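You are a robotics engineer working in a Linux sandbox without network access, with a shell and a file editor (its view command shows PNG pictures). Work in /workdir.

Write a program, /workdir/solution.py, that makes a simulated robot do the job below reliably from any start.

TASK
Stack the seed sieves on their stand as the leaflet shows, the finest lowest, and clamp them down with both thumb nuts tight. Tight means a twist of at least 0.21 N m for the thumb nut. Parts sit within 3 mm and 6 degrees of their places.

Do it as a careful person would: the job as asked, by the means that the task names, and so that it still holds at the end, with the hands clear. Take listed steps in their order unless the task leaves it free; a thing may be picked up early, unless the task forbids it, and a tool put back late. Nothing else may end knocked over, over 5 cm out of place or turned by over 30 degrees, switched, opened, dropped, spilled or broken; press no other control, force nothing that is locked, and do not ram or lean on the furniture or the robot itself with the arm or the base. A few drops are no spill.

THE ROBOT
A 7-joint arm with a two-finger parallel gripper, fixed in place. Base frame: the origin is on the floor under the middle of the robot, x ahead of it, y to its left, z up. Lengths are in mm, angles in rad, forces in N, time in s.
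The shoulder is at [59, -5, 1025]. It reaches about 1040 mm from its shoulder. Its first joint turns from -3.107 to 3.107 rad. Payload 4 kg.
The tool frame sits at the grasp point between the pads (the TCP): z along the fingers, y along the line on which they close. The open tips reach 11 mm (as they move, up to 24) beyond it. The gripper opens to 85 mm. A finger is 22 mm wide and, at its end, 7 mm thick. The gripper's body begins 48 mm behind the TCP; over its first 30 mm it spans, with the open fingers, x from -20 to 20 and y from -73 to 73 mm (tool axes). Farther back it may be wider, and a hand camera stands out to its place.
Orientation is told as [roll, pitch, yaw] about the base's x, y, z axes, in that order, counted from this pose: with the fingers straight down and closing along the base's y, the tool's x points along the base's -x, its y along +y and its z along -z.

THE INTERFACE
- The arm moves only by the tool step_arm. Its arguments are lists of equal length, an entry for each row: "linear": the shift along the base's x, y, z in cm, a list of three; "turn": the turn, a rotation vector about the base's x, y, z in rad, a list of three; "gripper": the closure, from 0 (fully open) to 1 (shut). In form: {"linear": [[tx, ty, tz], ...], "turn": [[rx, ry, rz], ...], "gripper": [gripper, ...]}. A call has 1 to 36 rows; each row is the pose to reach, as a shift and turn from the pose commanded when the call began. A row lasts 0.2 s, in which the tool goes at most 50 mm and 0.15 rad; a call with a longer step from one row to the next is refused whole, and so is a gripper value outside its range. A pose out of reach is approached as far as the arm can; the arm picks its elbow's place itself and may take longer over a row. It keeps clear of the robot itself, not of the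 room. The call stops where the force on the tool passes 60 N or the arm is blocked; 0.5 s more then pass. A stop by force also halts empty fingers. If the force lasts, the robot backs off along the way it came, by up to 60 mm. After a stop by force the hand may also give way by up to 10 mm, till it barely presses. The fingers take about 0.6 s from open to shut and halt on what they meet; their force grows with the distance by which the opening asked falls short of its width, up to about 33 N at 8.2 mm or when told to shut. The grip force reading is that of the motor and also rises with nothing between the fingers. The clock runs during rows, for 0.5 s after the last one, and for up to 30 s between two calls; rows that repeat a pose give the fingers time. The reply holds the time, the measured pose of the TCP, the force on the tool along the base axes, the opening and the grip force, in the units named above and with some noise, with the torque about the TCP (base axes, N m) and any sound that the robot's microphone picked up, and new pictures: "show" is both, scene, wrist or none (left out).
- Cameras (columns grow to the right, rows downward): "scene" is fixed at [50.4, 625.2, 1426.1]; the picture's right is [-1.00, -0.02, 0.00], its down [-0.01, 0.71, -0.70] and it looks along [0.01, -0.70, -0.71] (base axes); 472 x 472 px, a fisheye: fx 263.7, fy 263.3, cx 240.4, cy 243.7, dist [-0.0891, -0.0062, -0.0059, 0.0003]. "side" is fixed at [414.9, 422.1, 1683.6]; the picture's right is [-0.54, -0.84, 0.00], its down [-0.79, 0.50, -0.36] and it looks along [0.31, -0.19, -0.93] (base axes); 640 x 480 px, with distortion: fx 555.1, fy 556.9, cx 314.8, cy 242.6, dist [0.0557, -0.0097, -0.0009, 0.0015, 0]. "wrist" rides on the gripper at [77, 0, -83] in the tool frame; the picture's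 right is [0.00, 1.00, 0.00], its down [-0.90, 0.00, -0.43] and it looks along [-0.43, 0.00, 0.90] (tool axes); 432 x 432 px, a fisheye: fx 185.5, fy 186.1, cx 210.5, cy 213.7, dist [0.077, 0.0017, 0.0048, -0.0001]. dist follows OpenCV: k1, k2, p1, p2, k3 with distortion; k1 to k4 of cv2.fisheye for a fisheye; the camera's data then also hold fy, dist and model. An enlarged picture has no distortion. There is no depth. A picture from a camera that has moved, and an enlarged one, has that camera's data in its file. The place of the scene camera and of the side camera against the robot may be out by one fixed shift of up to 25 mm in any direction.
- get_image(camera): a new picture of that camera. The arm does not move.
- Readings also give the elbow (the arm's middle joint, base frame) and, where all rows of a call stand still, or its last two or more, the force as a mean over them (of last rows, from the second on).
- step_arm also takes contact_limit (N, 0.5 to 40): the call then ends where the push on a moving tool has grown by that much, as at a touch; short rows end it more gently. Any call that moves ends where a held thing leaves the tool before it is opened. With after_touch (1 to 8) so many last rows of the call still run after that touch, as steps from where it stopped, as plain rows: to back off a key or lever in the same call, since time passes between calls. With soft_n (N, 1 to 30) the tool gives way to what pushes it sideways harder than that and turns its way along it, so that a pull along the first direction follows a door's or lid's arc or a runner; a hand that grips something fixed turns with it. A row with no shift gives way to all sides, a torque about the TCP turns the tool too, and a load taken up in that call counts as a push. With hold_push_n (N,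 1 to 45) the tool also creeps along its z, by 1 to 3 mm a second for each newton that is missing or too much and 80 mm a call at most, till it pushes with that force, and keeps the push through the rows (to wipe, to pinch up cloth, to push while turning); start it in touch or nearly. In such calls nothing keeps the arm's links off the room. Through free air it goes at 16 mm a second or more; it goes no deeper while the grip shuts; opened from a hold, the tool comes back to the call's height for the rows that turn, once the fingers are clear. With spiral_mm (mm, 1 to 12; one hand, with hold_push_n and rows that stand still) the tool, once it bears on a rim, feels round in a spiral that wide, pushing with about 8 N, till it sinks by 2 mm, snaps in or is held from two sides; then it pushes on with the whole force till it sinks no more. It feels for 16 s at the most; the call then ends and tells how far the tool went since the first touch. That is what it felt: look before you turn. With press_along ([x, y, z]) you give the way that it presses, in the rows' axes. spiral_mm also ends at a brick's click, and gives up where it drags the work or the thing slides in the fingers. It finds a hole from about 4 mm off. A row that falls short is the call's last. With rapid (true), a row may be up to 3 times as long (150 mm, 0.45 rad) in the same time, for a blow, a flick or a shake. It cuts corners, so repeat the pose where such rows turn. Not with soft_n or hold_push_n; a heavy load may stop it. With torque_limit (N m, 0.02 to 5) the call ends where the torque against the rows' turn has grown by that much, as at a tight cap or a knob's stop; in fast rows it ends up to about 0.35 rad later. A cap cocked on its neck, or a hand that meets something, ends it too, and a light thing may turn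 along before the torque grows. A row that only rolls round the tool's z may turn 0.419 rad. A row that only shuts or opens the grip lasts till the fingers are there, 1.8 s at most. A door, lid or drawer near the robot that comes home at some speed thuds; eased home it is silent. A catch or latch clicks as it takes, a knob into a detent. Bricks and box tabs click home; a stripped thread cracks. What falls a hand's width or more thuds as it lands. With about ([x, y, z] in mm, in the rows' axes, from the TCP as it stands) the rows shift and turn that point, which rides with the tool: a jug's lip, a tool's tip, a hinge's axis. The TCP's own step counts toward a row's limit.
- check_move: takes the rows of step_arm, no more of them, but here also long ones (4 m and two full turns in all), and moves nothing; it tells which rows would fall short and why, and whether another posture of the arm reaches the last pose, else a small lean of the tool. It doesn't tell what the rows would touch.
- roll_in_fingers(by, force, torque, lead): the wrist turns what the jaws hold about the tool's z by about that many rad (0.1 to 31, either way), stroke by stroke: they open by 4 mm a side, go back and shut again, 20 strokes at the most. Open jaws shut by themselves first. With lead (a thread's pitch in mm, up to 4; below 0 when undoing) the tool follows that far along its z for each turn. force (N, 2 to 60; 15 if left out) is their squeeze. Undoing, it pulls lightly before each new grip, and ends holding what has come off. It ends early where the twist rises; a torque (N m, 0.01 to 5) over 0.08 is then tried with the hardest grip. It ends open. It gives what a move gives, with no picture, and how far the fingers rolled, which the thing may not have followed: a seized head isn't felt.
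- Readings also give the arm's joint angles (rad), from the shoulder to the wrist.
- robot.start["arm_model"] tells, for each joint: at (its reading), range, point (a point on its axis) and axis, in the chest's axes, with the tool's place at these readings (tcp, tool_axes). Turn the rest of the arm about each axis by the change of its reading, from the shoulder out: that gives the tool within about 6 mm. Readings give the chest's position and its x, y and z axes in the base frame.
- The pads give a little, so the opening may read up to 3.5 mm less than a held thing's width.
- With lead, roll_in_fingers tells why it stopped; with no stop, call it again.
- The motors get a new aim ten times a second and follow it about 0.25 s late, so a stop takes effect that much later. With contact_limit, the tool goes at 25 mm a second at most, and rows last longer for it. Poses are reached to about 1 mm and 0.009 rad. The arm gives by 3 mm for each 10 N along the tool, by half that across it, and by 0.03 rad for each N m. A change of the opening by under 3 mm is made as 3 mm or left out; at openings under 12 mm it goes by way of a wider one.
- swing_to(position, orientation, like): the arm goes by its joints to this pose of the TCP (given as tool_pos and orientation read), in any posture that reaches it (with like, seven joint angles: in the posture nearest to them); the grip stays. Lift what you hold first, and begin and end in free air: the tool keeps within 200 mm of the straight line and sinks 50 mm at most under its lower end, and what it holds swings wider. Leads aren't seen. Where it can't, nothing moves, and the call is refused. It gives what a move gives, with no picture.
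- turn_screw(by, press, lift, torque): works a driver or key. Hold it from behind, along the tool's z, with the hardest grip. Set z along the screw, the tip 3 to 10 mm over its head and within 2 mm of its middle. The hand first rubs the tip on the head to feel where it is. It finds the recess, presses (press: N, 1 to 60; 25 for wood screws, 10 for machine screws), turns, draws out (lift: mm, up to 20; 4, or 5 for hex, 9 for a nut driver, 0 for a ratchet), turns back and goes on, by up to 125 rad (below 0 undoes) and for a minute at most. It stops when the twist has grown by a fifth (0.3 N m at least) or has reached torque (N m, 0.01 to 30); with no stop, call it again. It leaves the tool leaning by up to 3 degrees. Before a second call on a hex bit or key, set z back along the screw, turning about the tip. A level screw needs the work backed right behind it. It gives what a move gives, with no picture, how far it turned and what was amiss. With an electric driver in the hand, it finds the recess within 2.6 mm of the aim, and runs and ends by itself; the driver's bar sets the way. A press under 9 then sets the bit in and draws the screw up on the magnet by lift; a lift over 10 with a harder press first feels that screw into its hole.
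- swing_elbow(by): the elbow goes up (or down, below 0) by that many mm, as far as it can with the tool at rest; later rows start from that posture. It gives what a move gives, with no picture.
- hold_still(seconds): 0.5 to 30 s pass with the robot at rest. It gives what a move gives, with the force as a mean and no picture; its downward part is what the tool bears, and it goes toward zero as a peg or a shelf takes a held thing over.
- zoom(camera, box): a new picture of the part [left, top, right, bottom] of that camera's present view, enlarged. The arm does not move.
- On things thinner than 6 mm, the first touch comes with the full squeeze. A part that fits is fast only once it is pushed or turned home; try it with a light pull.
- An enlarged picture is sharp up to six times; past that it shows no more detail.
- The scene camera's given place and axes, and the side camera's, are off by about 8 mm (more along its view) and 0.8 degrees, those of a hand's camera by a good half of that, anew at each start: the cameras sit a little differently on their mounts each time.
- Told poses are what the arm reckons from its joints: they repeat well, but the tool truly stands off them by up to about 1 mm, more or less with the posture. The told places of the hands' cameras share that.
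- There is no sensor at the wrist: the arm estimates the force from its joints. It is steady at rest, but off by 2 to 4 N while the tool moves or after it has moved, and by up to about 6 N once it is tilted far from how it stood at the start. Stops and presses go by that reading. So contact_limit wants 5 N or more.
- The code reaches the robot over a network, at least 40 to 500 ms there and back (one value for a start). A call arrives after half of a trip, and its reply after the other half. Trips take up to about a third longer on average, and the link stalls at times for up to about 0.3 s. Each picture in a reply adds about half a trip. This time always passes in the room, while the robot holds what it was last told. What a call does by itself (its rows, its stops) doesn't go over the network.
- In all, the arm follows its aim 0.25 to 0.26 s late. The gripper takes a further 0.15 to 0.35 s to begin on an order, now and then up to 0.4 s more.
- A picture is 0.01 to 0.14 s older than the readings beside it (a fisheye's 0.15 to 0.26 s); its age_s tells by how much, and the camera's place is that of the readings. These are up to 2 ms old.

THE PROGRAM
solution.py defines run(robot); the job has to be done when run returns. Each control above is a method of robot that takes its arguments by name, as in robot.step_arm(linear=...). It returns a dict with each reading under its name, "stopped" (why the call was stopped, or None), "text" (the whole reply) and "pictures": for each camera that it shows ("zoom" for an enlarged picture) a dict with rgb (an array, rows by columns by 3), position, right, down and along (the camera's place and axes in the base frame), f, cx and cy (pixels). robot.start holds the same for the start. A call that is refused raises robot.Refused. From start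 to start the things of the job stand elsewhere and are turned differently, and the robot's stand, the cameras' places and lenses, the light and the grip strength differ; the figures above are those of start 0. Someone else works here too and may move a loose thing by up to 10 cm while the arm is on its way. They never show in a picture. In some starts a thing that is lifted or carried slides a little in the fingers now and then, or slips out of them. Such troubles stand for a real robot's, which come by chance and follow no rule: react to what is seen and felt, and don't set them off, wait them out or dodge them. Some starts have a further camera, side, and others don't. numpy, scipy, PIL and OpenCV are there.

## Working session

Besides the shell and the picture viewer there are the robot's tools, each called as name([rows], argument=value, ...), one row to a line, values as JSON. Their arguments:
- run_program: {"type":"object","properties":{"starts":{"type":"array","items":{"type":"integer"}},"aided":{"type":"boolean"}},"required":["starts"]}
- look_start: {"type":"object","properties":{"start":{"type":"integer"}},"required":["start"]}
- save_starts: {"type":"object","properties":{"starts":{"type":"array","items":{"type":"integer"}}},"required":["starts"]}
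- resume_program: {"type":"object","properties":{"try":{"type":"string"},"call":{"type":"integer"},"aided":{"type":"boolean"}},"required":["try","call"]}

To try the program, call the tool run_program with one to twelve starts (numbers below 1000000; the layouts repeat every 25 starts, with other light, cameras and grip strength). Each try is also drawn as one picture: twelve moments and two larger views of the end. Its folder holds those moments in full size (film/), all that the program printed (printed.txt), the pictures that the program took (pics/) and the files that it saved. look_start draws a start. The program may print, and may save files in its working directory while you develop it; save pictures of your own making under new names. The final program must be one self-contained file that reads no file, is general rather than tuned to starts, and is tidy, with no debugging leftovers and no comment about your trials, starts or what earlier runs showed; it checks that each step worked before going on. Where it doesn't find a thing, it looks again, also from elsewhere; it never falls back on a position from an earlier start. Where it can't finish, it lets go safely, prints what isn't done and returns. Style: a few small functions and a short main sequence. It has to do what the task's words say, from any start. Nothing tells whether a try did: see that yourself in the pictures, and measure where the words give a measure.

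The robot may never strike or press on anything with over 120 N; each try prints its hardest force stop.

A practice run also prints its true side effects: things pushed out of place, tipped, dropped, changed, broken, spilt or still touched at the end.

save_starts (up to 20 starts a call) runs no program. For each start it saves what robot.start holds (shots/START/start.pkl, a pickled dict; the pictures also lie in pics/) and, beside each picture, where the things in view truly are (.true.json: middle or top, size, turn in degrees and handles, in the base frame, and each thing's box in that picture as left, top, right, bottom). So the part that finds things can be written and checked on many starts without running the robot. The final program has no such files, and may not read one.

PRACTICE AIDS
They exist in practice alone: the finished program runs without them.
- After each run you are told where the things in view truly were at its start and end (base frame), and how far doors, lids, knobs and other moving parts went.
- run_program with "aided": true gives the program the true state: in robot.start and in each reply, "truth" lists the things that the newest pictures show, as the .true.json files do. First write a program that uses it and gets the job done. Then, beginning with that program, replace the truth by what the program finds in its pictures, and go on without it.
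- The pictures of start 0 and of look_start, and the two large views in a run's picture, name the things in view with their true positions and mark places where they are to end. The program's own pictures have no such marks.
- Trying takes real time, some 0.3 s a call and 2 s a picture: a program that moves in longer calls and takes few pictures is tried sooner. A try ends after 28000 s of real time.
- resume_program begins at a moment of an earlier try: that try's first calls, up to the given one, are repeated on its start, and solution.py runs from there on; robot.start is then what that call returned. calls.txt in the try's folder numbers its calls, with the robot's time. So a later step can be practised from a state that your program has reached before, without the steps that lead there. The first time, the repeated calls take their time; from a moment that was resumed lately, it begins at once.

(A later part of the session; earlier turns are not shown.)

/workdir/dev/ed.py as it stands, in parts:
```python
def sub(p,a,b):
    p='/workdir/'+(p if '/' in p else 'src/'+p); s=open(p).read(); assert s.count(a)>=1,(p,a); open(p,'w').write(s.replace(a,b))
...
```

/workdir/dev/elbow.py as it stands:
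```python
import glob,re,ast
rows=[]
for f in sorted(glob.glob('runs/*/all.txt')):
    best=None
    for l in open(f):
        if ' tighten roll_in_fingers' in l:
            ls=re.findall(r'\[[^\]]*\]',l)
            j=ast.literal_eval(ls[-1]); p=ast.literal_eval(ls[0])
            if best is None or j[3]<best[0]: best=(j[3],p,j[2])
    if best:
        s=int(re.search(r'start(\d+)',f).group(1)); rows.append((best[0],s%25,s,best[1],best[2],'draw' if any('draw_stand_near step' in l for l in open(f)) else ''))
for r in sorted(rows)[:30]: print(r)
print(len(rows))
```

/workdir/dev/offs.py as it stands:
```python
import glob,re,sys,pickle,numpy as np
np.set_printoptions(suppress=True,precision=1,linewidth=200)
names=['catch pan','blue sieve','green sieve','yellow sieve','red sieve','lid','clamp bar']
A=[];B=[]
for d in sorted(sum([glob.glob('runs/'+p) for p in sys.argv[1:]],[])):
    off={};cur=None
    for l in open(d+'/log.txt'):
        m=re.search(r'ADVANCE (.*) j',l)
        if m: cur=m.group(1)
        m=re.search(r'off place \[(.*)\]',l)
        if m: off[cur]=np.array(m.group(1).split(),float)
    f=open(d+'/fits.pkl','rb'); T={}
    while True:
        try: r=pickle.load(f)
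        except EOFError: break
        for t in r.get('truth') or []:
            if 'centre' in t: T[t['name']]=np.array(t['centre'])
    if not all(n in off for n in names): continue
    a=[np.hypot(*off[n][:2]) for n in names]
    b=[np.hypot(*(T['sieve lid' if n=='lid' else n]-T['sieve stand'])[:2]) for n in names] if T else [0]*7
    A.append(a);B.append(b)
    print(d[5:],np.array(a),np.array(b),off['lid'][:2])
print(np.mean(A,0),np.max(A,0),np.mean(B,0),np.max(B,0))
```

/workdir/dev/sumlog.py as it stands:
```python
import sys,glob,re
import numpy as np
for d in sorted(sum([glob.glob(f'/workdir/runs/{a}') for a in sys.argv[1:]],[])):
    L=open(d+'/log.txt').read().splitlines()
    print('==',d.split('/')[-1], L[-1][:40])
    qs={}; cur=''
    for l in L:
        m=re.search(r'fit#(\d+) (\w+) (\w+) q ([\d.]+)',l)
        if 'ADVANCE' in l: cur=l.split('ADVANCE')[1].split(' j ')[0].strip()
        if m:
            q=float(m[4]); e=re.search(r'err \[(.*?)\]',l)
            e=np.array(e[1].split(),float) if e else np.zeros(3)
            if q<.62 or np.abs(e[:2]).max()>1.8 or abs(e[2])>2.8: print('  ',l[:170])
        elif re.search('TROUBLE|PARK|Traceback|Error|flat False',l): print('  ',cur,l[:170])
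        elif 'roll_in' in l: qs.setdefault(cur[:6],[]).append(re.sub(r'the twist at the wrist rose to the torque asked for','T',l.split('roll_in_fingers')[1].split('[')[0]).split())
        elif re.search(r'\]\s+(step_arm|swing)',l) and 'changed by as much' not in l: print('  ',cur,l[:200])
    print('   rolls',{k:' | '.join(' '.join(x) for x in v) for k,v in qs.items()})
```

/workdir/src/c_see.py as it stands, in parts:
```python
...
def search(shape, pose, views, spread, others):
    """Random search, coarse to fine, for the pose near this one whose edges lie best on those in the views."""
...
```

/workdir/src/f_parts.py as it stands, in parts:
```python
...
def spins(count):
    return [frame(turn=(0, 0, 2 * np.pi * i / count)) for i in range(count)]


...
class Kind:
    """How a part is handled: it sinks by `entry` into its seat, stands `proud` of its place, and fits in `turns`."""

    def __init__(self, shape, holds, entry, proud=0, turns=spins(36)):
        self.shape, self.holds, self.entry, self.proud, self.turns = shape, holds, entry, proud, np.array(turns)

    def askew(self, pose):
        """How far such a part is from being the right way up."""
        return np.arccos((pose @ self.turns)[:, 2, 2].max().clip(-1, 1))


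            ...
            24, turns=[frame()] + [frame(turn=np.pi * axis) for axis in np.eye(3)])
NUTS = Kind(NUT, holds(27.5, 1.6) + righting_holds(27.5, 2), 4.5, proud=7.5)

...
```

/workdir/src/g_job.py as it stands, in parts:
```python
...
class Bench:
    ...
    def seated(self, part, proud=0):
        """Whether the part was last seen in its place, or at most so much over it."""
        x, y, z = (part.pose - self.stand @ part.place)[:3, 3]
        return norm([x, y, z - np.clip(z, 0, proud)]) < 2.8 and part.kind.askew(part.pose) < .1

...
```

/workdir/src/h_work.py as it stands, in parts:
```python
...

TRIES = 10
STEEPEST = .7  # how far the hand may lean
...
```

```bash
cd /workdir; cat > dev/offs2.py <<'E'
import glob,re,sys,numpy as np
np.set_printoptions(suppress=True,precision=1,linewidth=200)
R={}
for d in sorted(sum([glob.glob('runs/'+p) for p in sys.argv[1:]],[])):
    cur=None;t=False
    for l in open(d+'/log.txt'):
        m=re.search(r'ADVANCE (.*) j',l)
        if m: cur=m.group(1).split()[-1];t=False
        if 'TIGHTEN' in l: t=True
        m=re.search(r'off place \[(.*)\]',l)
        if m:
            v=np.array(m.group(1).split(),float)
            if np.linalg.norm(v)<20: R.setdefault(cur+('T' if t else ''),[]).append((np.hypot(*v[:2]),v[2],d[5:]))
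for k,v in R.items():
    a=np.array([x[:2] for x in v]); print(k,len(v),'lat',np.percentile(a[:,0],[50,90,99,100]),'z',np.percentile(a[:,1],[0,5,50,95,100]),[(round(x[0],1),x[1],x[2]) for x in v if x[0]>2])
E
python dev/offs2.py '02[2-5]_*' '031_*' '033_*'; python dev/sumlog.py '033_start213' '033_start287' '033_start292' | cut -c1-220 | head -70
```

```text
pan 50 lat [0.7 1.4 1.8 1.9] z [-1.7 -0.8  0.   0.8  0.9] []
sieve 200 lat [0.8 1.3 1.7 1.9] z [-2.2 -0.7  0.2  1.   1.4] []
lid 51 lat [0.7 1.5 2.8 2.9] z [-1.7 -1.1 -0.1  0.6  0.7] [(np.float64(2.9), np.float64(0.0), '024_start216'), (np.float64(2.8), np.float64(-0.1), '033_start276')]
bar 49 lat [0.7 1.4 1.8 1.8] z [-1.  -0.7  0.   0.8  1. ] []
nut 101 lat [0.6 1.4 1.9 2.2] z [3.7 4.5 7.4 8.3 9. ] [(np.float64(2.2), np.float64(8.2), '033_start282')]
nutT 92 lat [0.6 1.2 1.6 1.9] z [-0.8 -0.7 -0.2  1.1  2. ] []
== 033_start213 [678  1646] END cpu 504
   [178   333]   fit#23 inspect SIEVE q 0.60 moved [-0.8 -0.7 -4.2 -5.6  0.1 -0.3] tilt 2.2 err [-0.4  1.2 -6.9] true tilt 0 yellow sieve
   [253   478]   fit#38 pick LID q 0.09 moved [ 1.3  1.  -3.3 -3.5 -4.2  0.6] tilt 4.9 err [-54.2 -20.2  -3.4] true tilt 0 sieve lid
   lid [253   478] !!! TROUBLE in pick it is not where it was
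   second thumb nut [427   953]     step_arm stopped in row 7: the held thing left the tool; the commanded pose is  thud  [661.0, 88.4, 980.5] F [0.6, -0.1, -2.0] w 0.0
   second thumb nut [427   953] !!! TROUBLE in pick stopped in row 7: the held thing left the tool; the commanded pose is now the measured one
   second thumb nut [471  1021]     step_arm stopped in row 5: the held thing left the tool; the commanded pose is    [663.0, 87.3, 940.7] F [0.2, 0.1, -0.9] w 0.0
   second thumb nut [471  1021] !!! TROUBLE in pick stopped in row 5: the held thing left the tool; the commanded pose is now the measured one
   second thumb nut [509  1076]   hold [ 15.9   0.  -17.9  -0.  141.4   0. ] flat False 27.5 tool [648.   43.9 776.3] 38.4 3s
   second thumb nut [516  1108] PARK second thumb nut j [-0.5  0.5 -0.4  1.7 -0.6  0.7  1.4]
   second thumb nut [530  1142]   hold [14.   0.  12.4 -0.  53.5  0. ] flat False 27.5 tool [626.6  10.  776.7] 36.7 0s
   second thumb nut [538  1176] PARK second thumb nut j [ 0.7  0.6  0.5  1.5  0.4  1.  -1.5]
   second thumb nut [542  1189]     step_arm stopped in row 3: the held thing left the tool; the commanded pose is    [632.1, 5.7, 838.0] F [-3.3, 1.2, -0.1] w 0.0
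   second thumb nut [542  1189] !!! TROUBLE in park stopped in row 3: the held thing left the tool; the commanded pose is now the measured one
   second thumb nut [581  1246]   hold [ 15.9   0.  -17.9  -0.  141.4   0. ] flat False 27.5 tool [649.4  45.2 775.5] 38.4 3s
   second thumb nut [588  1279] PARK second thumb nut j [-0.6  0.6 -0.6  1.6 -0.3  0.6  1.2]
   [602  1314]   fit#76 inspect NUT q 0.56 moved [13.3 -2.  -2.2 -7.7 -1.3 -0.1] tilt 85.3 err [ 0.4 -0.1 -0.4] true tilt 90 thumb nut
   second thumb nut [602  1314]   hold [14.7  0.  11.5 -0.  57.   0. ] flat False 27.5 tool [613.2   1.  777.3] 37.7 0s
   second thumb nut [609  1346] PARK second thumb nut j [ 0.5  0.6  0.3  1.6  0.6  1.  -1.7]
   [635  1402]   fit#81 check_stand STAND q 0.58 moved [ 0.8 -0.1 -0.2  0.1 -0.   0.1] tilt 0.1 
   [657  1429]   fit#85 check_stand STAND q 0.60 moved [ 0.1  0.3 -0.2  0.2 -0.  -0.2] tilt 0.2 
   rolls {'first ': '16.057 | 12.566 | T 8.744 | T 0.017', 'second': '15.708 | 12.741 | T 8.744 | T 0.017'}
== 033_start287 [494  1283] END cpu 286
   clamp bar [274   498]   hold [-20.   10.7  13.8 -44.7   0.    0. ] flat False 24 tool [817.5  32.9 777.9] 5.7 2s
   clamp bar [281   527] !!! TROUBLE in pick the fingers did not take it
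   clamp bar [320   585]   hold [ 20.  -26.3  -1.7  95.7   0.    0. ] flat False 12 tool [818.5  33.9 787.9] 6.1 1s
   clamp bar [328   617] PARK clamp bar j [ 0.1  1.1  0.7  0.2 -0.6  1.8 -1.7]
   [342   655]   fit#49 inspect BAR q 0.57 moved [ -1.  -11.8   0.6   0.    0.2  -2. ] tilt 0.2 err [-0.1  1.2  1.2] true tilt 180 clamp bar
   [453  1033]   fit#69 check_stand STAND q 0.59 moved [ 1.4 -0.3 -0.4 -0.1  0.1  0. ] tilt 0.1 
   rolls {'first ': '15.708 | 15.708 | T 5.794 | T 0.017', 'second': '15.359 | 15.708 | T 6.51 | T 0.017'}
== 033_start292 [539  1484] END cpu 213
   blue sieve [105   212]     step_arm stopped in row 6: the held thing left the tool; the commanded pose is  thud  [665.8, -76.6, 965.2] F [0.2, 0.2, 0.4] w 0.0
   blue sieve [105   212] !!! TROUBLE in pick stopped in row 6: the held thing left the tool; the commanded pose is now the measured one
   clamp bar [322   647]   hold [-60.    5.3  22.9 -14.9   0.    0. ] flat False 24 tool [827.6  32.5 769.9] 14.9 40s
   clamp bar [331   702] PARK clamp bar j [ 0.   1.1 -0.   0.2  0.   1.6  1.5]
   [386   828]   fit#58 inspect_load NUT q 0.40 moved [ 2.9 -0.2 -9.7 -2.4 -6.  -1.3] tilt 5.6 err [ 1.2  0.1 -8.1] true tilt 0 thumb nut
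   first thumb nut [386   828] !!! TROUBLE in inspect_load it sits badly in the fingers
   first thumb nut [416   849] PARK first thumb nut j [ 0.6  0.6  0.5  1.  -0.3  1.4  0.2]
   [517  1250]   fit#76 check_stand STAND q 0.58 moved [ 0.2 -0.  -0.2  0.2 -0.1 -0.1] tilt 0.3 
   rolls {'first ': '15.708 | 15.533 | T 6.51 | 0.995', 'second': '15.708 | 15.708 | T 5.62 | 0.995'}
```

```bash
cd /workdir; export OMP_NUM_THREADS=1 OPENBLAS_NUM_THREADS=1; python - <<'E'
import sys; sys.path.insert(0,'dev')
from ed import *
sub('src/g_job.py','''        return norm([x, y, z - np.clip(z, 0, proud)]) < 2.8 and part.kind.askew(part.pose) < .1''',
'''        return np.hypot(x, y) < part.kind.slack and -2.8 < z < proud + 2.8 and part.kind.askew(part.pose) < .1''')
sub('src/f_parts.py','''    """How a part is handled: it sinks by `entry` into its seat, stands `proud` of its place, and fits in `turns`."""

    def __init__(self, shape, holds, entry, proud=0, turns=spins(36)):
        self.shape, self.holds, self.entry, self.proud, self.turns = shape, holds, entry, proud, np.array(turns)
''','''    """How a part is handled.

    It fits its seat in any of `turns`, sinks into it by `entry`, and then stands `proud` of its place.
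    It counts as seated if it is seen within `slack` of the seat's axis.
    """

    def __init__(self, shape, holds, entry, proud=0, slack=2.3, turns=spins(36)):
        self.shape, self.holds, self.turns = shape, holds, np.array(turns)
        self.entry, self.proud, self.slack = entry, proud, slack
''')
sub('src/f_parts.py','4.5, proud=7.5)','4.5, proud=7.5, slack=3.5)')
sub('src/h_work.py','TRIES = 10','TRIES = 14')
E
./build.sh; grep -n "ADVANCE lid" -A14 runs/024_start216/log.txt | cut -c1-170 | head -60
```

```text
1339 solution.py
89:[233   424] ADVANCE lid j [ 0.4  0.7 -0.3  1.1  0.2  1.4  0.9]
90-[239   436]   fit#37 inspect LID q 0.69 moved [-0.1  0.5  0.2 -1.5 -0.3  0.3] tilt 2.0 err [ 0.8 -0.4  0.9] true tilt 0 sieve lid
91-[239   436]   off place [ 136.2   52.5 -135.2]
92-[239   436]   hold [ 0.   0.  24.1 -0.   0.   0. ] flat True 26 tool [665.9 248.4 785.9] 2.0 0s
93-[243   451]   fit#38 pick LID q 0.87 moved [-0.3  0.3  0.4  1.5  1.2 -3.9] tilt 0.0 err [0.8 0.1 1.3] true tilt 0 sieve lid
94-[246   460]   width 26.0 force 30.4
95-[247   460]   fit#39 inspect_load LID q 0.88 moved [-0.3 -0.3 -0.8  1.3 -1.8  2.3] tilt 0.9 err [ 0.8 -0.5  0. ] true tilt 0 sieve lid
96-[247   460]   over target [135.1  52.5  70.6] F [-0.7, -1.3, -1.5]
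97-[251   462]   fit#40 check_stand STAND q 0.83 moved [ 0.4 -0.4  0.4  0.2 -0.1  0. ] tilt 0.2 
98-[253   466]   fit#41 inspect_load LID q 0.85 moved [ 0.3 -0.9 -0.3  0.1  0.2 -0.7] tilt 0.2 err [1.  0.5 0.5] true tilt 0 sieve lid
99-[253   466]   over target [ 0.7  0.1 14.5] F [-0.1, 0.3, -0.9]
100-[257   473]   fit#42 inspect_load LID q 0.89 moved [ 0.3 -0.8 -0.2 -0.6  0.4  2.6] tilt 0.5 err [1.1 0.5 0.7] true tilt 0 sieve lid
101-[257   473]   over target [0.1 0.5 0.2] F [-1.8, -1.3, 2.3]
102:[260   477] ADVANCE lid j [ 0.6  0.7  0.1  1.1 -0.   1.4 -0.5]
103-[266   487]   fit#43 inspect LID q 0.86 moved [ 1.   2.3 -0.2  0.1 -0.3  0. ] tilt 0.1 err [ 1.2 -0.5  0.5] true tilt 0 sieve lid
104-[266   487]   off place [-1.1  2.7  0. ]
105-[266   487]   hold [ 0.   0.  24.1 -0.   0.   0. ] flat True 26 tool [534.2 310.5 921.6] 0.1 0s
106-[270   493]   fit#44 pick LID q 0.88 moved [-0.1  0.5  0.1  0.1 -0.1 -0.7] tilt 0.1 err [ 1.1 -0.   0.6] true tilt 0 sieve lid
107-[273   501]   width 25.6 force 30.6
108-[274   501]   fit#45 inspect_load LID q 0.87 moved [ 0.1 -0.3  1.   0.2 -0.2 -0.2] tilt 0.3 err [0.6 0.1 0.5] true tilt 0 sieve lid
109-[274   501]   over target [-1.6  2.3 70.1] F [0.3, -0.6, -2.4]
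110-[278   503]   fit#46 check_stand STAND q 0.82 moved [-0.3  0.1  0.2  0.2 -0.  -0. ] tilt 0.2 
111-[280   507]   fit#47 inspect_load LID q 0.92 moved [ 0.7 -1.   0.  -0.4  0.1 -3.1] tilt 0.5 err [1.3 0.  0.2] true tilt 0 sieve lid
112-[280   507]   over target [-0.2 -0.4 13.5] F [0.3, -0.3, -0.9]
113-[286   517]   fit#48 inspect_load LID q 0.93 moved [ 0.6 -0.8  0.2 -0.1 -0.3 -1.1] tilt 0.2 err [ 1.1 -0.   0.5] true tilt 0 sieve lid
114-[286   517]   over target [-0.8  0.  -0.4] F [-1.9, -0.1, 2.9]
115:[289   521] ADVANCE lid j [ 0.6  0.7  0.   1.1 -0.   1.4 -0.4]
116-[295   530]   fit#49 inspect LID q 0.84 moved [ 0.3 -0.4  0.9 -0.3  0.1  0.1] tilt 0.1 err [0.8 0.3 1.2] true tilt 0 sieve lid
117-[295   530]   off place [-0.2  0.   0.5]
118-[295   530] ADVANCE clamp bar j [ 0.4  0.7 -0.3  1.1  0.2  1.4  0.9]
119-[301   541]   fit#50 inspect BAR q 0.65 moved [-0.2  0.3 -0.3  0.   0.  -0.4] tilt 3.7 err [ 1.2  0.5 -1.9] true tilt 14 clamp bar
120-[301   541]   off place [   3.6  167.4 -163.6]
121-[301   541]   hold [-30.    0.   20.7  -0.    0.    0. ] flat True 24 tool [630.3 436.6 775.7] 3.7 1s
122-[305   556]   fit#51 pick BAR q 0.87 moved [-0.4  0.2  0.7 -4.2  1.5  0.2] tilt 6.7 err [ 1.   0.8 -1.2] true tilt 14 clamp bar
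123-[309   566]   width 26.0 force 31.2
124-[310   566]   fit#52 inspect_load BAR q 0.85 moved [ -0.7   0.3   1.6 -11.5   0.2  -0.3] tilt 12.3 err [ 1.   0.3 -0.1] true tilt 14 clamp bar
125-[310   566]   over target [ -3.7 119.2  51.4] F [0.8, 0.3, -2.1]
126-[314   569]   fit#53 check_stand STAND q 0.69 moved [-0.1  0.2  0.7  0.6 -0.5 -0.1] tilt 0.7 
127-[316   571]   fit#54 inspect_load BAR q 0.92 moved [ 0.7  0.4 -1.3  4.6  0.9  0.2] tilt 4.7 err [ 2.   0.7 -1.2] true tilt 2 clamp bar
128-[316   571]   over target [-0.2  1.1 31.9] F [-0.6, 0.0, 0.5]
129-[322   580]   fit#55 inspect_load BAR q 0.78 moved [ 0.3 -0.2 -0.7  0.2  0.1  0.1] tilt 0.3 err [ 1.7  0.3 -1.1] true tilt 6 clamp bar
```

run_program(starts=[322,347,300,325,308,312,303,307,315,320,316,311], aided=true)

```text
start 322: the program ran to its end; ended at 1319 s after 460 calls; force stops 0; side effects: none; picture: runs/035_start322/film.png
truly, at the start (base frame, mm): sieve stand middle [729.0, -54.0, 842.0], turned 168.0 degrees; catch pan middle [600.0, 171.0, 764.0], turned -90.0 degrees; blue sieve middle [745.0, -189.0, 764.0], turned -90.0 degrees; green sieve middle [538.0, 315.0, 762.0], turned 106.0 degrees; yellow sieve middle [577.0, -108.0, 764.0], turned 159.0 degrees; red sieve middle [586.0, 9.0, 764.0], turned -149.0 degrees; sieve lid middle [655.0, -209.0, 761.0], turned 179.0 degrees; clamp bar middle [861.0, 131.0, 747.0], turned -83.0 degrees; thumb nut middle [549.0, 234.0, 757.0], turned -41.0 degrees; thumb nut middle [579.0, 89.0, 757.0], turned -137.0 degrees
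truly, at the end (base frame, mm): sieve stand middle [695.0, -50.0, 842.0], turned 166.0 degrees; catch pan middle [696.0, -50.0, 780.0], turned -80.0 degrees; blue sieve middle [695.0, -50.0, 804.0], turned -45.0 degrees; green sieve middle [695.0, -51.0, 828.0], turned 36.0 degrees; yellow sieve middle [695.0, -50.0, 852.0], turned 166.0 degrees; red sieve middle [695.0, -51.0, 876.0], turned -163.0 degrees; sieve lid middle [694.0, -51.0, 897.0], turned -162.0 degrees; clamp bar middle [694.0, -50.0, 916.0], turned -14.0 degrees; thumb nut middle [641.0, -36.0, 930.0], turned -74.0 degrees; thumb nut middle [750.0, -63.0, 930.0], turned -161.0 degrees; sieve board middle [685.0, 37.0, 750.0], turned -90.0 degrees
The sieves are stacked and both thumb nuts are tight.

start 347: the program ran to its end; ended at 1228 s after 447 calls; force stops 0; side effects: none; picture: runs/035_start347/film.png
truly, at the start (base frame, mm): sieve stand middle [729.0, -53.0, 842.0], turned 168.0 degrees; catch pan middle [600.0, 172.0, 764.0], turned -90.0 degrees; blue sieve middle [745.0, -188.0, 764.0], turned -90.0 degrees; green sieve middle [538.0, 315.0, 762.0], turned 106.0 degrees; yellow sieve middle [577.0, -107.0, 764.0], turned 159.0 degrees; red sieve middle [586.0, 10.0, 764.0], turned -149.0 degrees; sieve lid middle [655.0, -208.0, 761.0], turned 179.0 degrees; clamp bar middle [861.0, 131.0, 747.0], turned -83.0 degrees; thumb nut middle [549.0, 234.0, 757.0], turned -41.0 degrees; thumb nut middle [579.0, 90.0, 757.0], turned -137.0 degrees; sieve board middle [685.0, 37.0, 750.0], turned -90.0 degrees
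truly, at the end (base frame, mm): sieve stand middle [692.0, -50.0, 842.0], turned 164.0 degrees; catch pan middle [692.0, -49.0, 780.0], turned -91.0 degrees; blue sieve middle [692.0, -49.0, 804.0], turned -47.0 degrees; green sieve middle [693.0, -50.0, 828.0], turned 37.0 degrees; yellow sieve middle [693.0, -50.0, 852.0], turned 160.0 degrees; red sieve middle [693.0, -50.0, 876.0], turned -167.0 degrees; sieve lid middle [693.0, -50.0, 897.0], turned -163.0 degrees; clamp bar middle [691.0, -49.0, 916.0], turned -16.0 degrees; thumb nut middle [638.0, -34.0, 930.0], turned -84.0 degrees; thumb nut middle [746.0, -65.0, 930.0], turned -163.0 degrees; sieve board middle [685.0, 37.0, 750.0], turned -90.0 degrees
The sieves are stacked and both thumb nuts are tight.

start 300: the program ran to its end; ended at 1332 s after 466 calls; force stops 0; side effects: none; picture: runs/035_start300/film.png
truly, at the start (base frame, mm): sieve stand middle [679.0, 240.0, 842.0], turned -90.0 degrees; catch pan middle [622.0, 385.0, 764.0], turned -63.0 degrees; blue sieve middle [659.0, -15.0, 764.0], turned 154.0 degrees; green sieve middle [797.0, 446.0, 764.0], turned 29.0 degrees; yellow sieve middle [577.0, 231.0, 764.0], turned 178.0 degrees; red sieve middle [772.0, 361.0, 764.0], turned 96.0 degrees; sieve lid middle [709.0, 105.0, 761.0], turned -90.0 degrees; clamp bar middle [781.0, 15.0, 755.0], turned -82.0 degrees; thumb nut middle [519.0, 424.0, 749.0], turned -55.0 degrees; thumb nut middle [576.0, 134.0, 757.0], turned -136.0 degrees
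truly, at the end (base frame, mm): sieve stand middle [679.0, 240.0, 842.0], turned -90.0 degrees; catch pan middle [680.0, 241.0, 780.0], turned -52.0 degrees; blue sieve middle [681.0, 241.0, 804.0], turned -156.0 degrees; green sieve middle [681.0, 241.0, 828.0], turned 40.0 degrees; yellow sieve middle [681.0, 241.0, 852.0], turned -151.0 degrees; red sieve middle [682.0, 240.0, 876.0], turned 145.0 degrees; sieve lid middle [681.0, 241.0, 897.0], turned -42.0 degrees; clamp bar middle [679.0, 241.0, 916.0], turned 90.0 degrees; thumb nut middle [679.0, 296.0, 930.0], turned -35.0 degrees; thumb nut middle [679.0, 184.0, 930.0], turned -122.0 degrees; sieve board middle [689.0, 240.0, 750.0], turned -90.0 degrees
The sieves are stacked and both thumb nuts are tight.

start 325: the program ran to its end; ended at 1250 s after 493 calls; force stops 0; side effects: none; picture: runs/035_start325/film.png
truly, at the start (base frame, mm): sieve stand middle [679.0, 240.0, 842.0], turned -90.0 degrees; catch pan middle [622.0, 385.0, 764.0], turned -63.0 degrees; blue sieve middle [659.0, -15.0, 764.0], turned 154.0 degrees; green sieve middle [797.0, 446.0, 764.0], turned 29.0 degrees; yellow sieve middle [577.0, 231.0, 764.0], turned 178.0 degrees; red sieve middle [772.0, 361.0, 764.0], turned 96.0 degrees; sieve lid middle [709.0, 105.0, 761.0], turned -90.0 degrees; clamp bar middle [781.0, 15.0, 755.0], turned -82.0 degrees; thumb nut middle [519.0, 424.0, 749.0], turned -55.0 degrees; thumb nut middle [576.0, 134.0, 757.0], turned -136.0 degrees
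truly, at the end (base frame, mm): sieve stand middle [679.0, 240.0, 842.0], turned -90.0 degrees; catch pan middle [679.0, 239.0, 780.0], turned -56.0 degrees; blue sieve middle [680.0, 239.0, 804.0], turned -161.0 degrees; green sieve middle [679.0, 239.0, 828.0], turned 43.0 degrees; yellow sieve middle [679.0, 239.0, 852.0], turned -157.0 degrees; red sieve middle [679.0, 239.0, 876.0], turned 148.0 degrees; sieve lid middle [680.0, 238.0, 897.0], turned -41.0 degrees; clamp bar middle [680.0, 240.0, 916.0], turned 90.0 degrees; thumb nut middle [679.0, 296.0, 930.0], turned -41.0 degrees; thumb nut middle [679.0, 184.0, 930.0], turned 174.0 degrees; sieve board middle [689.0, 240.0, 750.0], turned -90.0 degrees
lid: it is not where it was
The sieves are stacked and both thumb nuts are tight.

start 308: the program ran to its end; ended at 1226 s after 450 calls; force stops 0; side effects: none; picture: runs/035_start308/film.png
truly, at the start (base frame, mm): sieve stand middle [729.0, 40.0, 842.0], turned -90.0 degrees; catch pan middle [654.0, 175.0, 764.0], turned -90.0 degrees; blue sieve middle [738.0, -194.0, 764.0], turned -157.0 degrees; green sieve middle [574.0, 253.0, 762.0], turned 77.0 degrees; yellow sieve middle [630.0, -44.0, 764.0], turned -165.0 degrees; red sieve middle [737.0, 181.0, 764.0], turned -54.0 degrees; sieve lid middle [759.0, -95.0, 761.0], turned -90.0 degrees; clamp bar middle [872.0, 126.0, 762.0], turned -111.0 degrees; thumb nut middle [740.0, 325.0, 749.0], turned -111.0 degrees; thumb nut middle [662.0, -121.0, 757.0], turned -72.0 degrees; sieve board middle [739.0, 40.0, 750.0], turned -90.0 degrees
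truly, at the end (base frame, mm): sieve stand middle [729.0, 40.0, 842.0], turned -90.0 degrees; catch pan middle [729.0, 40.0, 780.0], turned -72.0 degrees; blue sieve middle [728.0, 40.0, 804.0], turned -48.0 degrees; green sieve middle [728.0, 40.0, 828.0], turned 128.0 degrees; yellow sieve middle [728.0, 39.0, 852.0], turned -110.0 degrees; red sieve middle [729.0, 40.0, 876.0], turned -36.0 degrees; sieve lid middle [728.0, 41.0, 897.0], turned -74.0 degrees; clamp bar middle [729.0, 40.0, 916.0], turned -90.0 degrees; thumb nut middle [729.0, 96.0, 930.0], turned 163.0 degrees; thumb nut middle [729.0, -16.0, 930.0], turned -75.0 degrees; sieve board middle [739.0, 40.0, 750.0], turned -90.0 degrees
The sieves are stacked and both thumb nuts are tight.

start 312: the program ran to its end; ended at 1335 s after 501 calls; force stops 0; side effects: none; picture: runs/035_start312/film.png
truly, at the start (base frame, mm): sieve stand middle [667.0, 112.0, 842.0], turned -162.0 degrees; catch pan middle [630.0, 293.0, 764.0], turned -68.0 degrees; blue sieve middle [706.0, -150.0, 764.0], turned -64.0 degrees; green sieve middle [519.0, 188.0, 761.0], turned -123.0 degrees; yellow sieve middle [606.0, -73.0, 764.0], turned -118.0 degrees; red sieve middle [771.0, 283.0, 764.0], turned 34.0 degrees; sieve lid middle [739.0, -52.0, 761.0], turned -86.0 degrees; clamp bar middle [821.0, 51.0, 762.0], turned 79.0 degrees; thumb nut middle [574.0, 367.0, 754.0], turned 57.0 degrees; thumb nut middle [607.0, -157.0, 757.0], turned -90.0 degrees
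truly, at the end (base frame, mm): sieve stand middle [667.0, 112.0, 842.0], turned -162.0 degrees; catch pan middle [666.0, 112.0, 780.0], turned -123.0 degrees; blue sieve middle [667.0, 112.0, 804.0], turned -76.0 degrees; green sieve middle [667.0, 112.0, 828.0], turned -136.0 degrees; yellow sieve middle [667.0, 111.0, 852.0], turned -101.0 degrees; red sieve middle [666.0, 112.0, 876.0], turned 23.0 degrees; sieve lid middle [667.0, 112.0, 897.0], turned -71.0 degrees; clamp bar middle [667.0, 112.0, 916.0], turned 18.0 degrees; thumb nut middle [720.0, 129.0, 930.0], turned -17.0 degrees; thumb nut middle [613.0, 95.0, 930.0], turned -79.0 degrees; sieve board middle [689.0, 90.0, 750.0], turned -90.0 degrees
yellow sieve: it is not where it was
The sieves are stacked and both thumb nuts are tight.

start 303: the program ran to its end; ended at 1310 s after 506 calls; force stops 0; side effects: none; picture: runs/035_start303/film.png
truly, at the start (base frame, mm): sieve stand middle [629.0, 140.0, 842.0], turned -90.0 degrees; catch pan middle [554.0, 275.0, 764.0], turned -90.0 degrees; blue sieve middle [638.0, -105.0, 764.0], turned -66.0 degrees; green sieve middle [586.0, 420.0, 762.0], turned 11.0 degrees; yellow sieve middle [532.0, 195.0, 764.0], turned 178.0 degrees; red sieve middle [715.0, 310.0, 764.0], turned -178.0 degrees; sieve lid middle [640.0, -6.0, 761.0], turned 126.0 degrees; clamp bar middle [763.0, 45.0, 760.0], turned -104.0 degrees; thumb nut middle [494.0, 404.0, 757.0], turned -112.0 degrees; thumb nut middle [561.0, -100.0, 757.0], turned 100.0 degrees
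truly, at the end (base frame, mm): sieve stand middle [629.0, 141.0, 842.0], turned -90.0 degrees; catch pan middle [630.0, 141.0, 780.0], turned -80.0 degrees; blue sieve middle [630.0, 141.0, 804.0], turned -26.0 degrees; green sieve middle [630.0, 141.0, 828.0], turned -23.0 degrees; yellow sieve middle [630.0, 142.0, 852.0], turned -172.0 degrees; red sieve middle [630.0, 141.0, 876.0], turned -174.0 degrees; sieve lid middle [629.0, 141.0, 897.0], turned 142.0 degrees; clamp bar middle [628.0, 141.0, 916.0], turned -90.0 degrees; thumb nut middle [629.0, 197.0, 930.0], turned -139.0 degrees; thumb nut middle [629.0, 85.0, 930.0], turned 105.0 degrees; sieve board middle [639.0, 140.0, 750.0], turned -90.0 degrees
red sieve: it is not where it was
The sieves are stacked and both thumb nuts are tight.

start 307: the program ran to its end; ended at 1352 s after 568 calls; force stops 0; side effects: none; picture: runs/035_start307/film.png
truly, at the start (base frame, mm): sieve stand middle [561.0, 26.0, 842.0], turned 156.0 degrees; catch pan middle [490.0, 152.0, 764.0], turned 162.0 degrees; blue sieve middle [670.0, -181.0, 764.0], turned 83.0 degrees; green sieve middle [737.0, 169.0, 764.0], turned 107.0 degrees; yellow sieve middle [495.0, -175.0, 764.0], turned -108.0 degrees; red sieve middle [654.0, 229.0, 764.0], turned 178.0 degrees; sieve lid middle [609.0, -95.0, 761.0], turned -90.0 degrees; clamp bar middle [689.0, 40.0, 765.0], turned -90.0 degrees; thumb nut middle [598.0, 318.0, 754.0], turned -72.0 degrees; thumb nut middle [566.0, -179.0, 757.0], turned 152.0 degrees; sieve board middle [589.0, 40.0, 750.0], turned -90.0 degrees
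truly, at the end (base frame, mm): sieve stand middle [561.0, 26.0, 842.0], turned 156.0 degrees; catch pan middle [561.0, 25.0, 780.0], turned 154.0 degrees; blue sieve middle [560.0, 25.0, 804.0], turned 116.0 degrees; green sieve middle [560.0, 26.0, 828.0], turned 86.0 degrees; yellow sieve middle [561.0, 25.0, 852.0], turned -89.0 degrees; red sieve middle [560.0, 25.0, 876.0], turned 166.0 degrees; sieve lid middle [560.0, 25.0, 897.0], turned -72.0 degrees; clamp bar middle [560.0, 26.0, 916.0], turned 156.0 degrees; thumb nut middle [612.0, 3.0, 930.0], turned -144.0 degrees; thumb nut middle [509.0, 48.0, 930.0], turned 168.0 degrees; sieve board middle [589.0, 40.0, 750.0], turned -90.0 degrees
second thumb nut: it is not where it was
second thumb nut: the stand is not in sight
second thumb nut: it is not where it was
The sieves are stacked and both thumb nuts are tight.

start 315: the program ran to its end; ended at 1329 s after 529 calls; force stops 0; side effects: none; picture: runs/035_start315/film.png
truly, at the start (base frame, mm): sieve stand middle [226.0, -523.0, 842.0], turned -135.0 degrees; catch pan middle [218.0, -381.0, 764.0], turned -173.0 degrees; blue sieve middle [94.0, -588.0, 764.0], turned 42.0 degrees; green sieve middle [87.0, -462.0, 764.0], turned -38.0 degrees; yellow sieve middle [40.0, -686.0, 764.0], turned 112.0 degrees; red sieve middle [416.0, -418.0, 764.0], turned 22.0 degrees; sieve lid middle [151.0, -639.0, 761.0], turned -135.0 degrees; clamp bar middle [287.0, -665.0, 760.0], turned -146.0 degrees; thumb nut middle [453.0, -538.0, 755.0], turned -84.0 degrees; thumb nut middle [13.0, -597.0, 757.0], turned 131.0 degrees; sieve board middle [233.0, -530.0, 750.0], turned -135.0 degrees
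truly, at the end (base frame, mm): sieve stand middle [226.0, -522.0, 842.0], turned -135.0 degrees; catch pan middle [226.0, -523.0, 780.0], turned 150.0 degrees; blue sieve middle [225.0, -523.0, 804.0], turned 38.0 degrees; green sieve middle [225.0, -523.0, 828.0], turned -48.0 degrees; yellow sieve middle [225.0, -523.0, 852.0], turned 109.0 degrees; red sieve middle [226.0, -523.0, 876.0], turned -9.0 degrees; sieve lid middle [225.0, -523.0, 897.0], turned -134.0 degrees; clamp bar middle [225.0, -523.0, 916.0], turned -135.0 degrees; thumb nut middle [186.0, -562.0, 930.0], turned -125.0 degrees; thumb nut middle [265.0, -483.0, 930.0], turned 152.0 degrees; sieve board middle [233.0, -530.0, 750.0], turned -135.0 degrees
catch pan: it is not where it was
The sieves are stacked and both thumb nuts are tight.

start 320: the program ran to its end; ended at 1094 s after 422 calls; force stops 0; side effects: none; picture: runs/035_start320/film.png
truly, at the start (base frame, mm): sieve stand middle [495.0, 19.0, 842.0], turned -161.0 degrees; catch pan middle [570.0, 160.0, 764.0], turned 170.0 degrees; blue sieve middle [507.0, -184.0, 764.0], turned 101.0 degrees; green sieve middle [487.0, 296.0, 764.0], turned 124.0 degrees; yellow sieve middle [517.0, -95.0, 764.0], turned -90.0 degrees; red sieve middle [662.0, 175.0, 764.0], turned -60.0 degrees; sieve lid middle [652.0, -65.0, 761.0], turned -51.0 degrees; clamp bar middle [753.0, -13.0, 755.0], turned -76.0 degrees; thumb nut middle [689.0, 250.0, 757.0], turned -113.0 degrees; thumb nut middle [587.0, -166.0, 757.0], turned -131.0 degrees; sieve board middle [602.0, 40.0, 750.0], turned -90.0 degrees
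truly, at the end (base frame, mm): sieve stand middle [495.0, 19.0, 842.0], turned -161.0 degrees; catch pan middle [495.0, 18.0, 780.0], turned 134.0 degrees; blue sieve middle [495.0, 18.0, 804.0], turned 96.0 degrees; green sieve middle [495.0, 18.0, 828.0], turned 76.0 degrees; yellow sieve middle [495.0, 19.0, 852.0], turned -140.0 degrees; red sieve middle [495.0, 19.0, 876.0], turned -73.0 degrees; sieve lid middle [495.0, 18.0, 897.0], turned -33.0 degrees; clamp bar middle [494.0, 18.0, 916.0], turned 19.0 degrees; thumb nut middle [442.0, 0.0, 930.0], turned -147.0 degrees; thumb nut middle [548.0, 37.0, 930.0], turned -118.0 degrees; sieve board middle [602.0, 40.0, 750.0], turned -90.0 degrees
The sieves are stacked and both thumb nuts are tight.

start 316: the program ran to its end; ended at 1267 s after 425 calls; force stops 0; side effects: none; picture: runs/035_start316/film.png
truly, at the start (base frame, mm): sieve stand middle [532.0, 308.0, 842.0], turned -46.0 degrees; catch pan middle [348.0, 349.0, 764.0], turned -178.0 degrees; blue sieve middle [704.0, 158.0, 764.0], turned -161.0 degrees; green sieve middle [323.0, 492.0, 763.0], turned -72.0 degrees; yellow sieve middle [518.0, 180.0, 764.0], turned -146.0 degrees; red sieve middle [470.0, 450.0, 764.0], turned -46.0 degrees; sieve lid middle [665.0, 248.0, 761.0], turned -150.0 degrees; clamp bar middle [654.0, 422.0, 755.0], turned -29.0 degrees; thumb nut middle [445.0, 541.0, 757.0], turned -4.0 degrees; thumb nut middle [616.0, 105.0, 757.0], turned -143.0 degrees; sieve board middle [539.0, 315.0, 750.0], turned -46.0 degrees
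truly, at the end (base frame, mm): sieve stand middle [532.0, 308.0, 842.0], turned -46.0 degrees; catch pan middle [532.0, 309.0, 780.0], turned -136.0 degrees; blue sieve middle [533.0, 308.0, 804.0], turned -176.0 degrees; green sieve middle [533.0, 309.0, 828.0], turned 150.0 degrees; yellow sieve middle [533.0, 309.0, 852.0], turned -167.0 degrees; red sieve middle [534.0, 309.0, 876.0], turned -87.0 degrees; sieve lid middle [534.0, 309.0, 897.0], turned -173.0 degrees; clamp bar middle [531.0, 309.0, 916.0], turned -47.0 degrees; thumb nut middle [493.0, 348.0, 930.0], turned 13.0 degrees; thumb nut middle [571.0, 268.0, 930.0], turned 148.0 degrees; sieve board middle [539.0, 315.0, 750.0], turned -46.0 degrees
The sieves are stacked and both thumb nuts are tight.

start 311: the program ran to its end; ended at 1202 s after 454 calls; force stops 0; side effects: none; picture: runs/035_start311/film.png
truly, at the start (base frame, mm): sieve stand middle [641.0, 242.0, 842.0], turned -90.0 degrees; catch pan middle [586.0, 373.0, 764.0], turned 164.0 degrees; blue sieve middle [639.0, 17.0, 764.0], turned -21.0 degrees; green sieve middle [660.0, 495.0, 764.0], turned 164.0 degrees; yellow sieve middle [543.0, 271.0, 764.0], turned -1.0 degrees; red sieve middle [702.0, 404.0, 764.0], turned -179.0 degrees; sieve lid middle [670.0, 107.0, 761.0], turned -90.0 degrees; clamp bar middle [790.0, 236.0, 755.0], turned -92.0 degrees; thumb nut middle [487.0, 455.0, 753.0], turned -16.0 degrees; thumb nut middle [569.0, 40.0, 757.0], turned -150.0 degrees
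truly, at the end (base frame, mm): sieve stand middle [641.0, 241.0, 842.0], turned -90.0 degrees; catch pan middle [642.0, 242.0, 780.0], turned 168.0 degrees; blue sieve middle [642.0, 241.0, 804.0], turned 31.0 degrees; green sieve middle [641.0, 241.0, 828.0], turned -175.0 degrees; yellow sieve middle [641.0, 241.0, 852.0], turned 59.0 degrees; red sieve middle [642.0, 240.0, 876.0], turned -161.0 degrees; sieve lid middle [642.0, 241.0, 897.0], turned -34.0 degrees; clamp bar middle [642.0, 242.0, 916.0], turned -90.0 degrees; thumb nut middle [641.0, 185.0, 930.0], turned -17.0 degrees; thumb nut middle [642.0, 297.0, 930.0], turned -129.0 degrees; sieve board middle [651.0, 242.0, 750.0], turned -90.0 degrees
The sieves are stacked and both thumb nuts are tight.
```

```bash
cd /workdir; export OMP_NUM_THREADS=1 OPENBLAS_NUM_THREADS=1; python dev/offs.py '035_*'; python dev/elbow.py | head -8; grep -E "mount|off place|over target|ADVANCE|inspect [A-Z]|check_stand" runs/035_start300/log.txt | cut -c1-190 | head -64
```

```text
035_start300 [0.8 1.3 1.3 1.2 1.3 0.6 0.4] [1.4 2.2 2.2 2.2 3.  2.2 1. ] [-0.1  0.6]
035_start303 [0.8 0.8 0.6 0.1 1.1 0.8 1.9] [1.  1.  1.  1.4 1.  0.  1. ] [-0.8  0. ]
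035_start307 [1.3 0.9 1.3 0.8 0.9 0.6 1.3] [1.  1.4 1.  1.  1.4 1.4 1. ] [-0.1 -0.6]
035_start308 [0.6 1.2 1.2 1.1 0.6 1.4 0.4] [0.  1.  1.  1.4 0.  1.4 0. ] [-0.9 -1.1]
035_start311 [0.3 0.8 0.6 0.1 0.9 0.5 0.6] [1.4 1.  0.  0.  1.4 1.  1.4] [0.1 0.5]
035_start312 [0.4 0.9 0.9 0.3 0.6 0.7 1.1] [1. 0. 0. 1. 1. 0. 0.] [-0.3  0.6]
035_start315 [0.5 0.7 0.4 0.9 0.  0.9 1.3] [1.  1.4 1.4 1.4 1.  1.4 1.4] [ 0.1 -0.9]
035_start316 [0.6 1.  1.  0.7 1.8 0.8 0.5] [1.  1.  1.4 1.4 2.2 2.2 1.4] [-0.2  0.8]
035_start320 [0.9 0.8 0.9 0.9 0.9 0.4 1.5] [1.  1.  1.  0.  0.  1.  1.4] [-0.4 -0.2]
035_start322 [0.7 0.4 0.9 0.5 0.7 1.1 1.4] [1.  0.  1.  0.  1.  1.4 1. ] [-0.7 -0.9]
035_start325 [1.3 1.3 0.8 1.  0.8 0.9 1.6] [1.  1.4 1.  1.  1.  2.2 1. ] [0.9 0.3]
035_start347 [0.4 0.9 0.6 1.1 0.9 0.7 0.9] [1.  1.  1.  1.  1.  1.  1.4] [0.7 0.1]
[0.7 0.9 0.9 0.7 0.9 0.8 1.1] [1.3 1.3 1.3 1.2 1.8 1.4 1.9] [1.  1.  1.  1.  1.2 1.3 1. ] [1.4 2.2 2.2 2.2 3.  2.2 1.4]
(0.024, 22, 297, [749.7, -61.2, 953.3], 0.22, 'draw')
(0.248, 22, 172, [745.2, -62.6, 950.7], 0.25, 'draw')
(0.258, 0, 250, [679.8, 296.0, 954.1], 0.232, '')
(0.358, 0, 325, [678.5, 296.5, 951.2], 0.305, '')
(0.382, 22, 347, [746.0, -65.7, 951.9], 0.342, 'draw')
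(0.393, 22, 322, [749.1, -61.4, 952.8], 0.358, 'draw')
(0.401, 8, 258, [728.8, 95.9, 953.5], 0.344, '')
(0.424, 0, 300, [678.7, 298.6, 949.1], 0.344, '')
[ 57    82] mount [ 0.4 -0.3 -8.3 -0.2  0.2 -0.1] stand [679.6 241.1 749.8  -0.   -0.  -90. ]
[ 57    82] ADVANCE catch pan j [ 0.1  1.1 -0.3  0.2 -0.2  1.9  0.5]
[ 63   120]   fit#2 inspect PAN q 0.94 moved [ 0.3 -0.1  0.5  0.2 -0.1  0.1] tilt 0.1 err [0.5 1.2 1. ] true tilt 0 catch pan
[ 63   120]   off place [-145.   -57.2  -15.9]
[ 72   144]   over target [-141.3  -62.3  188.3] F [-0.3, -1.7, -0.3]
[ 76   147]   fit#5 check_stand STAND q 0.86 moved [-0.2  0.3  0.1  0.1  0.1 -0. ] tilt 0.1 
[ 78   157]   over target [ 0.2 -0.2 14.5] F [-0.1, 0.2, -1.1]
[ 82   166]   over target [-0.1 -0.3 -0.3] F [-0.9, -0.6, 0.4]
[ 85   171] ADVANCE catch pan j [ 0.4  1.   0.   0.5 -0.   1.7  0.4]
[ 91   183]   fit#8 inspect PAN q 0.93 moved [ 0.8 -0.7  0.1 -0.1 -0.1  0.1] tilt 0.1 err [0.7 1.3 0.7] true tilt 0 catch pan
[ 91   183]   off place [-0.   0.8 -0.2]
[ 91   183] ADVANCE blue sieve j [ 0.4  1.   0.   0.5 -0.   1.7  1. ]
[ 97   196]   fit#9 inspect SIEVE q 0.97 moved [ 0.   0.8  1.2  0.3 -0.1  0.1] tilt 0.2 err [1.4 0.9 1.2] true tilt 0 blue sieve
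[ 97   196]   off place [255.4 -19.4 -39.8]
[105   219]   over target [255.5 -21.2 164.3] F [-0.6, -0.2, -1.0]
[109   222]   fit#12 check_stand STAND q 0.88 moved [-0.   0.1 -0.2  0.1  0.  -0. ] tilt 0.1 
[111   232]   over target [ 0.5  0.5 13.7] F [0.3, -2.7, -1.2]
[116   241]   over target [-0.4  0.3  0. ] F [-0.7, -1.7, 0.5]
[119   247] ADVANCE blue sieve j [ 0.4  1.   0.2  0.5 -0.1  1.7  0.5]
[125   258]   fit#15 inspect SIEVE q 0.96 moved [ 0.7 -0.5 -0.1 -0.3  0.2  0. ] tilt 0.1 err [1.2 0.9 0.7] true tilt 0 blue sieve
[125   258]   off place [-0.5  1.2 -0.1]
[125   258] ADVANCE green sieve j [ 0.4  1.   0.2  0.5 -0.2  1.7  1.1]
[131   271]   fit#16 inspect SIEVE q 0.84 moved [ 0.6 -0.6  1.8  0.1  1.   0.1] tilt 0.3 err [0.3 1.  1.9] true tilt 0 green sieve
[131   271]   off place [-205.9  117.   -62.9]
[141   297]   over target [-197.9  102.7  137. ] F [-1.1, -0.7, -1.7]
[148   321] ADVANCE green sieve j [ 0.9  0.6  0.5  1.4 -0.3  0.7  0.1]
[154   332]   fit#19 inspect SIEVE q 0.94 moved [ 1.1 -0.6 -0.1  0.   0.1  0. ] tilt 0.1 err [0.5 1.4 0.8] true tilt 0 green sieve
[154   332]   off place [-159.   -67.7  -64. ]
[163   356]   over target [-154.4  -74.9  141. ] F [-0.2, 0.5, -2.1]
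[167   359]   fit#22 check_stand STAND q 0.88 moved [-0.1  0.2 -0.4  0.1  0.1  0. ] tilt 0.1 
[169   367]   over target [-0.3  0.1 13.6] F [0.3, 0.9, -1.5]
[175   378]   over target [-0.1  0.1  0.3] F [-1.3, -0.6, 3.6]
[178   384] ADVANCE green sieve j [ 0.5  1.   0.6  0.4 -0.5  1.7  0.6]
[186   399]   fit#25 inspect SIEVE q 0.96 moved [ 1.1 -0.5  0.3 -0.1  0.1 -0. ] tilt 0.1 err [1.3 1.1 1.1] true tilt 0 green sieve
[186   399]   off place [-0.6  1.1  0.7]
[186   399] ADVANCE yellow sieve j [ 0.4  1.  -0.1  0.4  0.   1.7  1. ]
[192   412]   fit#26 inspect SIEVE q 0.91 moved [ 0.5  0.3  0.7 -0.1 -1.1  0.1] tilt 0.7 err [0.8 1.  1. ] true tilt 0 yellow sieve
[192   412]   off place [   9.5 -102.4  -87.4]
[200   435]   over target [   9.9 -103.1  116.9] F [-1.5, -0.5, -0.4]
[204   438]   fit#29 check_stand STAND q 0.90 moved [-0.1 -0.2 -0.1  0.2  0.1 -0. ] tilt 0.2 
[206   446]   over target [ 0.1 -0.1 13.4] F [-1.3, -1.1, -0.9]
[210   454]   over target [-0.2  0.2  0.6] F [-1.3, -1.0, 0.7]
[213   459] ADVANCE yellow sieve j [ 0.4  1.  -0.1  0.4  0.1  1.7  0.5]
[219   470]   fit#32 inspect SIEVE q 0.94 moved [ 0.6 -0.9 -0.1 -0.2  0.1  0.1] tilt 0.2 err [1.2 0.6 0.8] true tilt 0 yellow sieve
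[219   470]   off place [-0.1  1.2  0.5]
[219   470] ADVANCE red sieve j [ 0.4  1.  -0.   0.4  0.   1.7  1. ]
[225   483]   fit#33 inspect SIEVE q 0.84 moved [-0.2 -0.4  1.5  0.4  2.1  0.1] tilt 0.3 err [0.5 1.4 1.2] true tilt 0 red sieve
[225   483]   off place [-120.9   92.4 -111. ]
[235   509]   over target [-111.1   72.7   92.1] F [-0.2, -1.3, -0.8]
[239   513]   fit#36 check_stand STAND q 0.91 moved [ 0.3  0.2  0.7  0.1 -0.1  0. ] tilt 0.1 
[241   519]   over target [ 0.1 -0.  13.1] F [-0.1, -1.0, 0.2]
[247   530]   over target [-0.1  0.4 -0.1] F [-0.8, -0.2, 0.5]
[250   535] ADVANCE red sieve j [ 0.3  0.8  0.1  1.  -0.3  1.2  1. ]
[256   547]   fit#39 inspect SIEVE q 0.97 moved [ 0.  -0.9 -0.3 -0.3 -0.3  0. ] tilt 0.2 err [0.5 1.  0.6] true tilt 0 red sieve
[256   547]   off place [ 0.2  1.3 -0.4]
[256   547] ADVANCE lid j [ 0.4  1.   0.3  0.4 -0.2  1.7  1.1]
[262   560]   fit#40 inspect LID q 0.85 moved [0.1 0.3 0.8 0.4 0.5 0. ] tilt 0.1 err [1.1 1.1 0.9] true tilt 0 sieve lid
[262   560]   off place [ 135.1   30.  -136.1]
[270   584]   over target [134.4  29.5  68.9] F [-0.2, -2.8, -2.1]
[274   588]   fit#43 check_stand STAND q 0.83 moved [-0.  -0.2 -0.3  0.1  0.1 -0.1] tilt 0.2 
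[276   593]   over target [-0.2 -0.3 10.2] F [-1.2, -0.2, -0.8]
[282   604]   over target [-0.  -0.3  0.1] F [-1.2, -1.8, 3.1]
[285   609] ADVANCE lid j [ 0.5  1.   0.5  0.5 -0.4  1.7  0.4]
[293   625]   fit#46 inspect LID q 0.90 moved [ 0.8 -0.5 -0.1 -0.3 -0.3  0. ] tilt 0.3 err [0.7 1.4 0.7] true tilt 0 sieve lid
```

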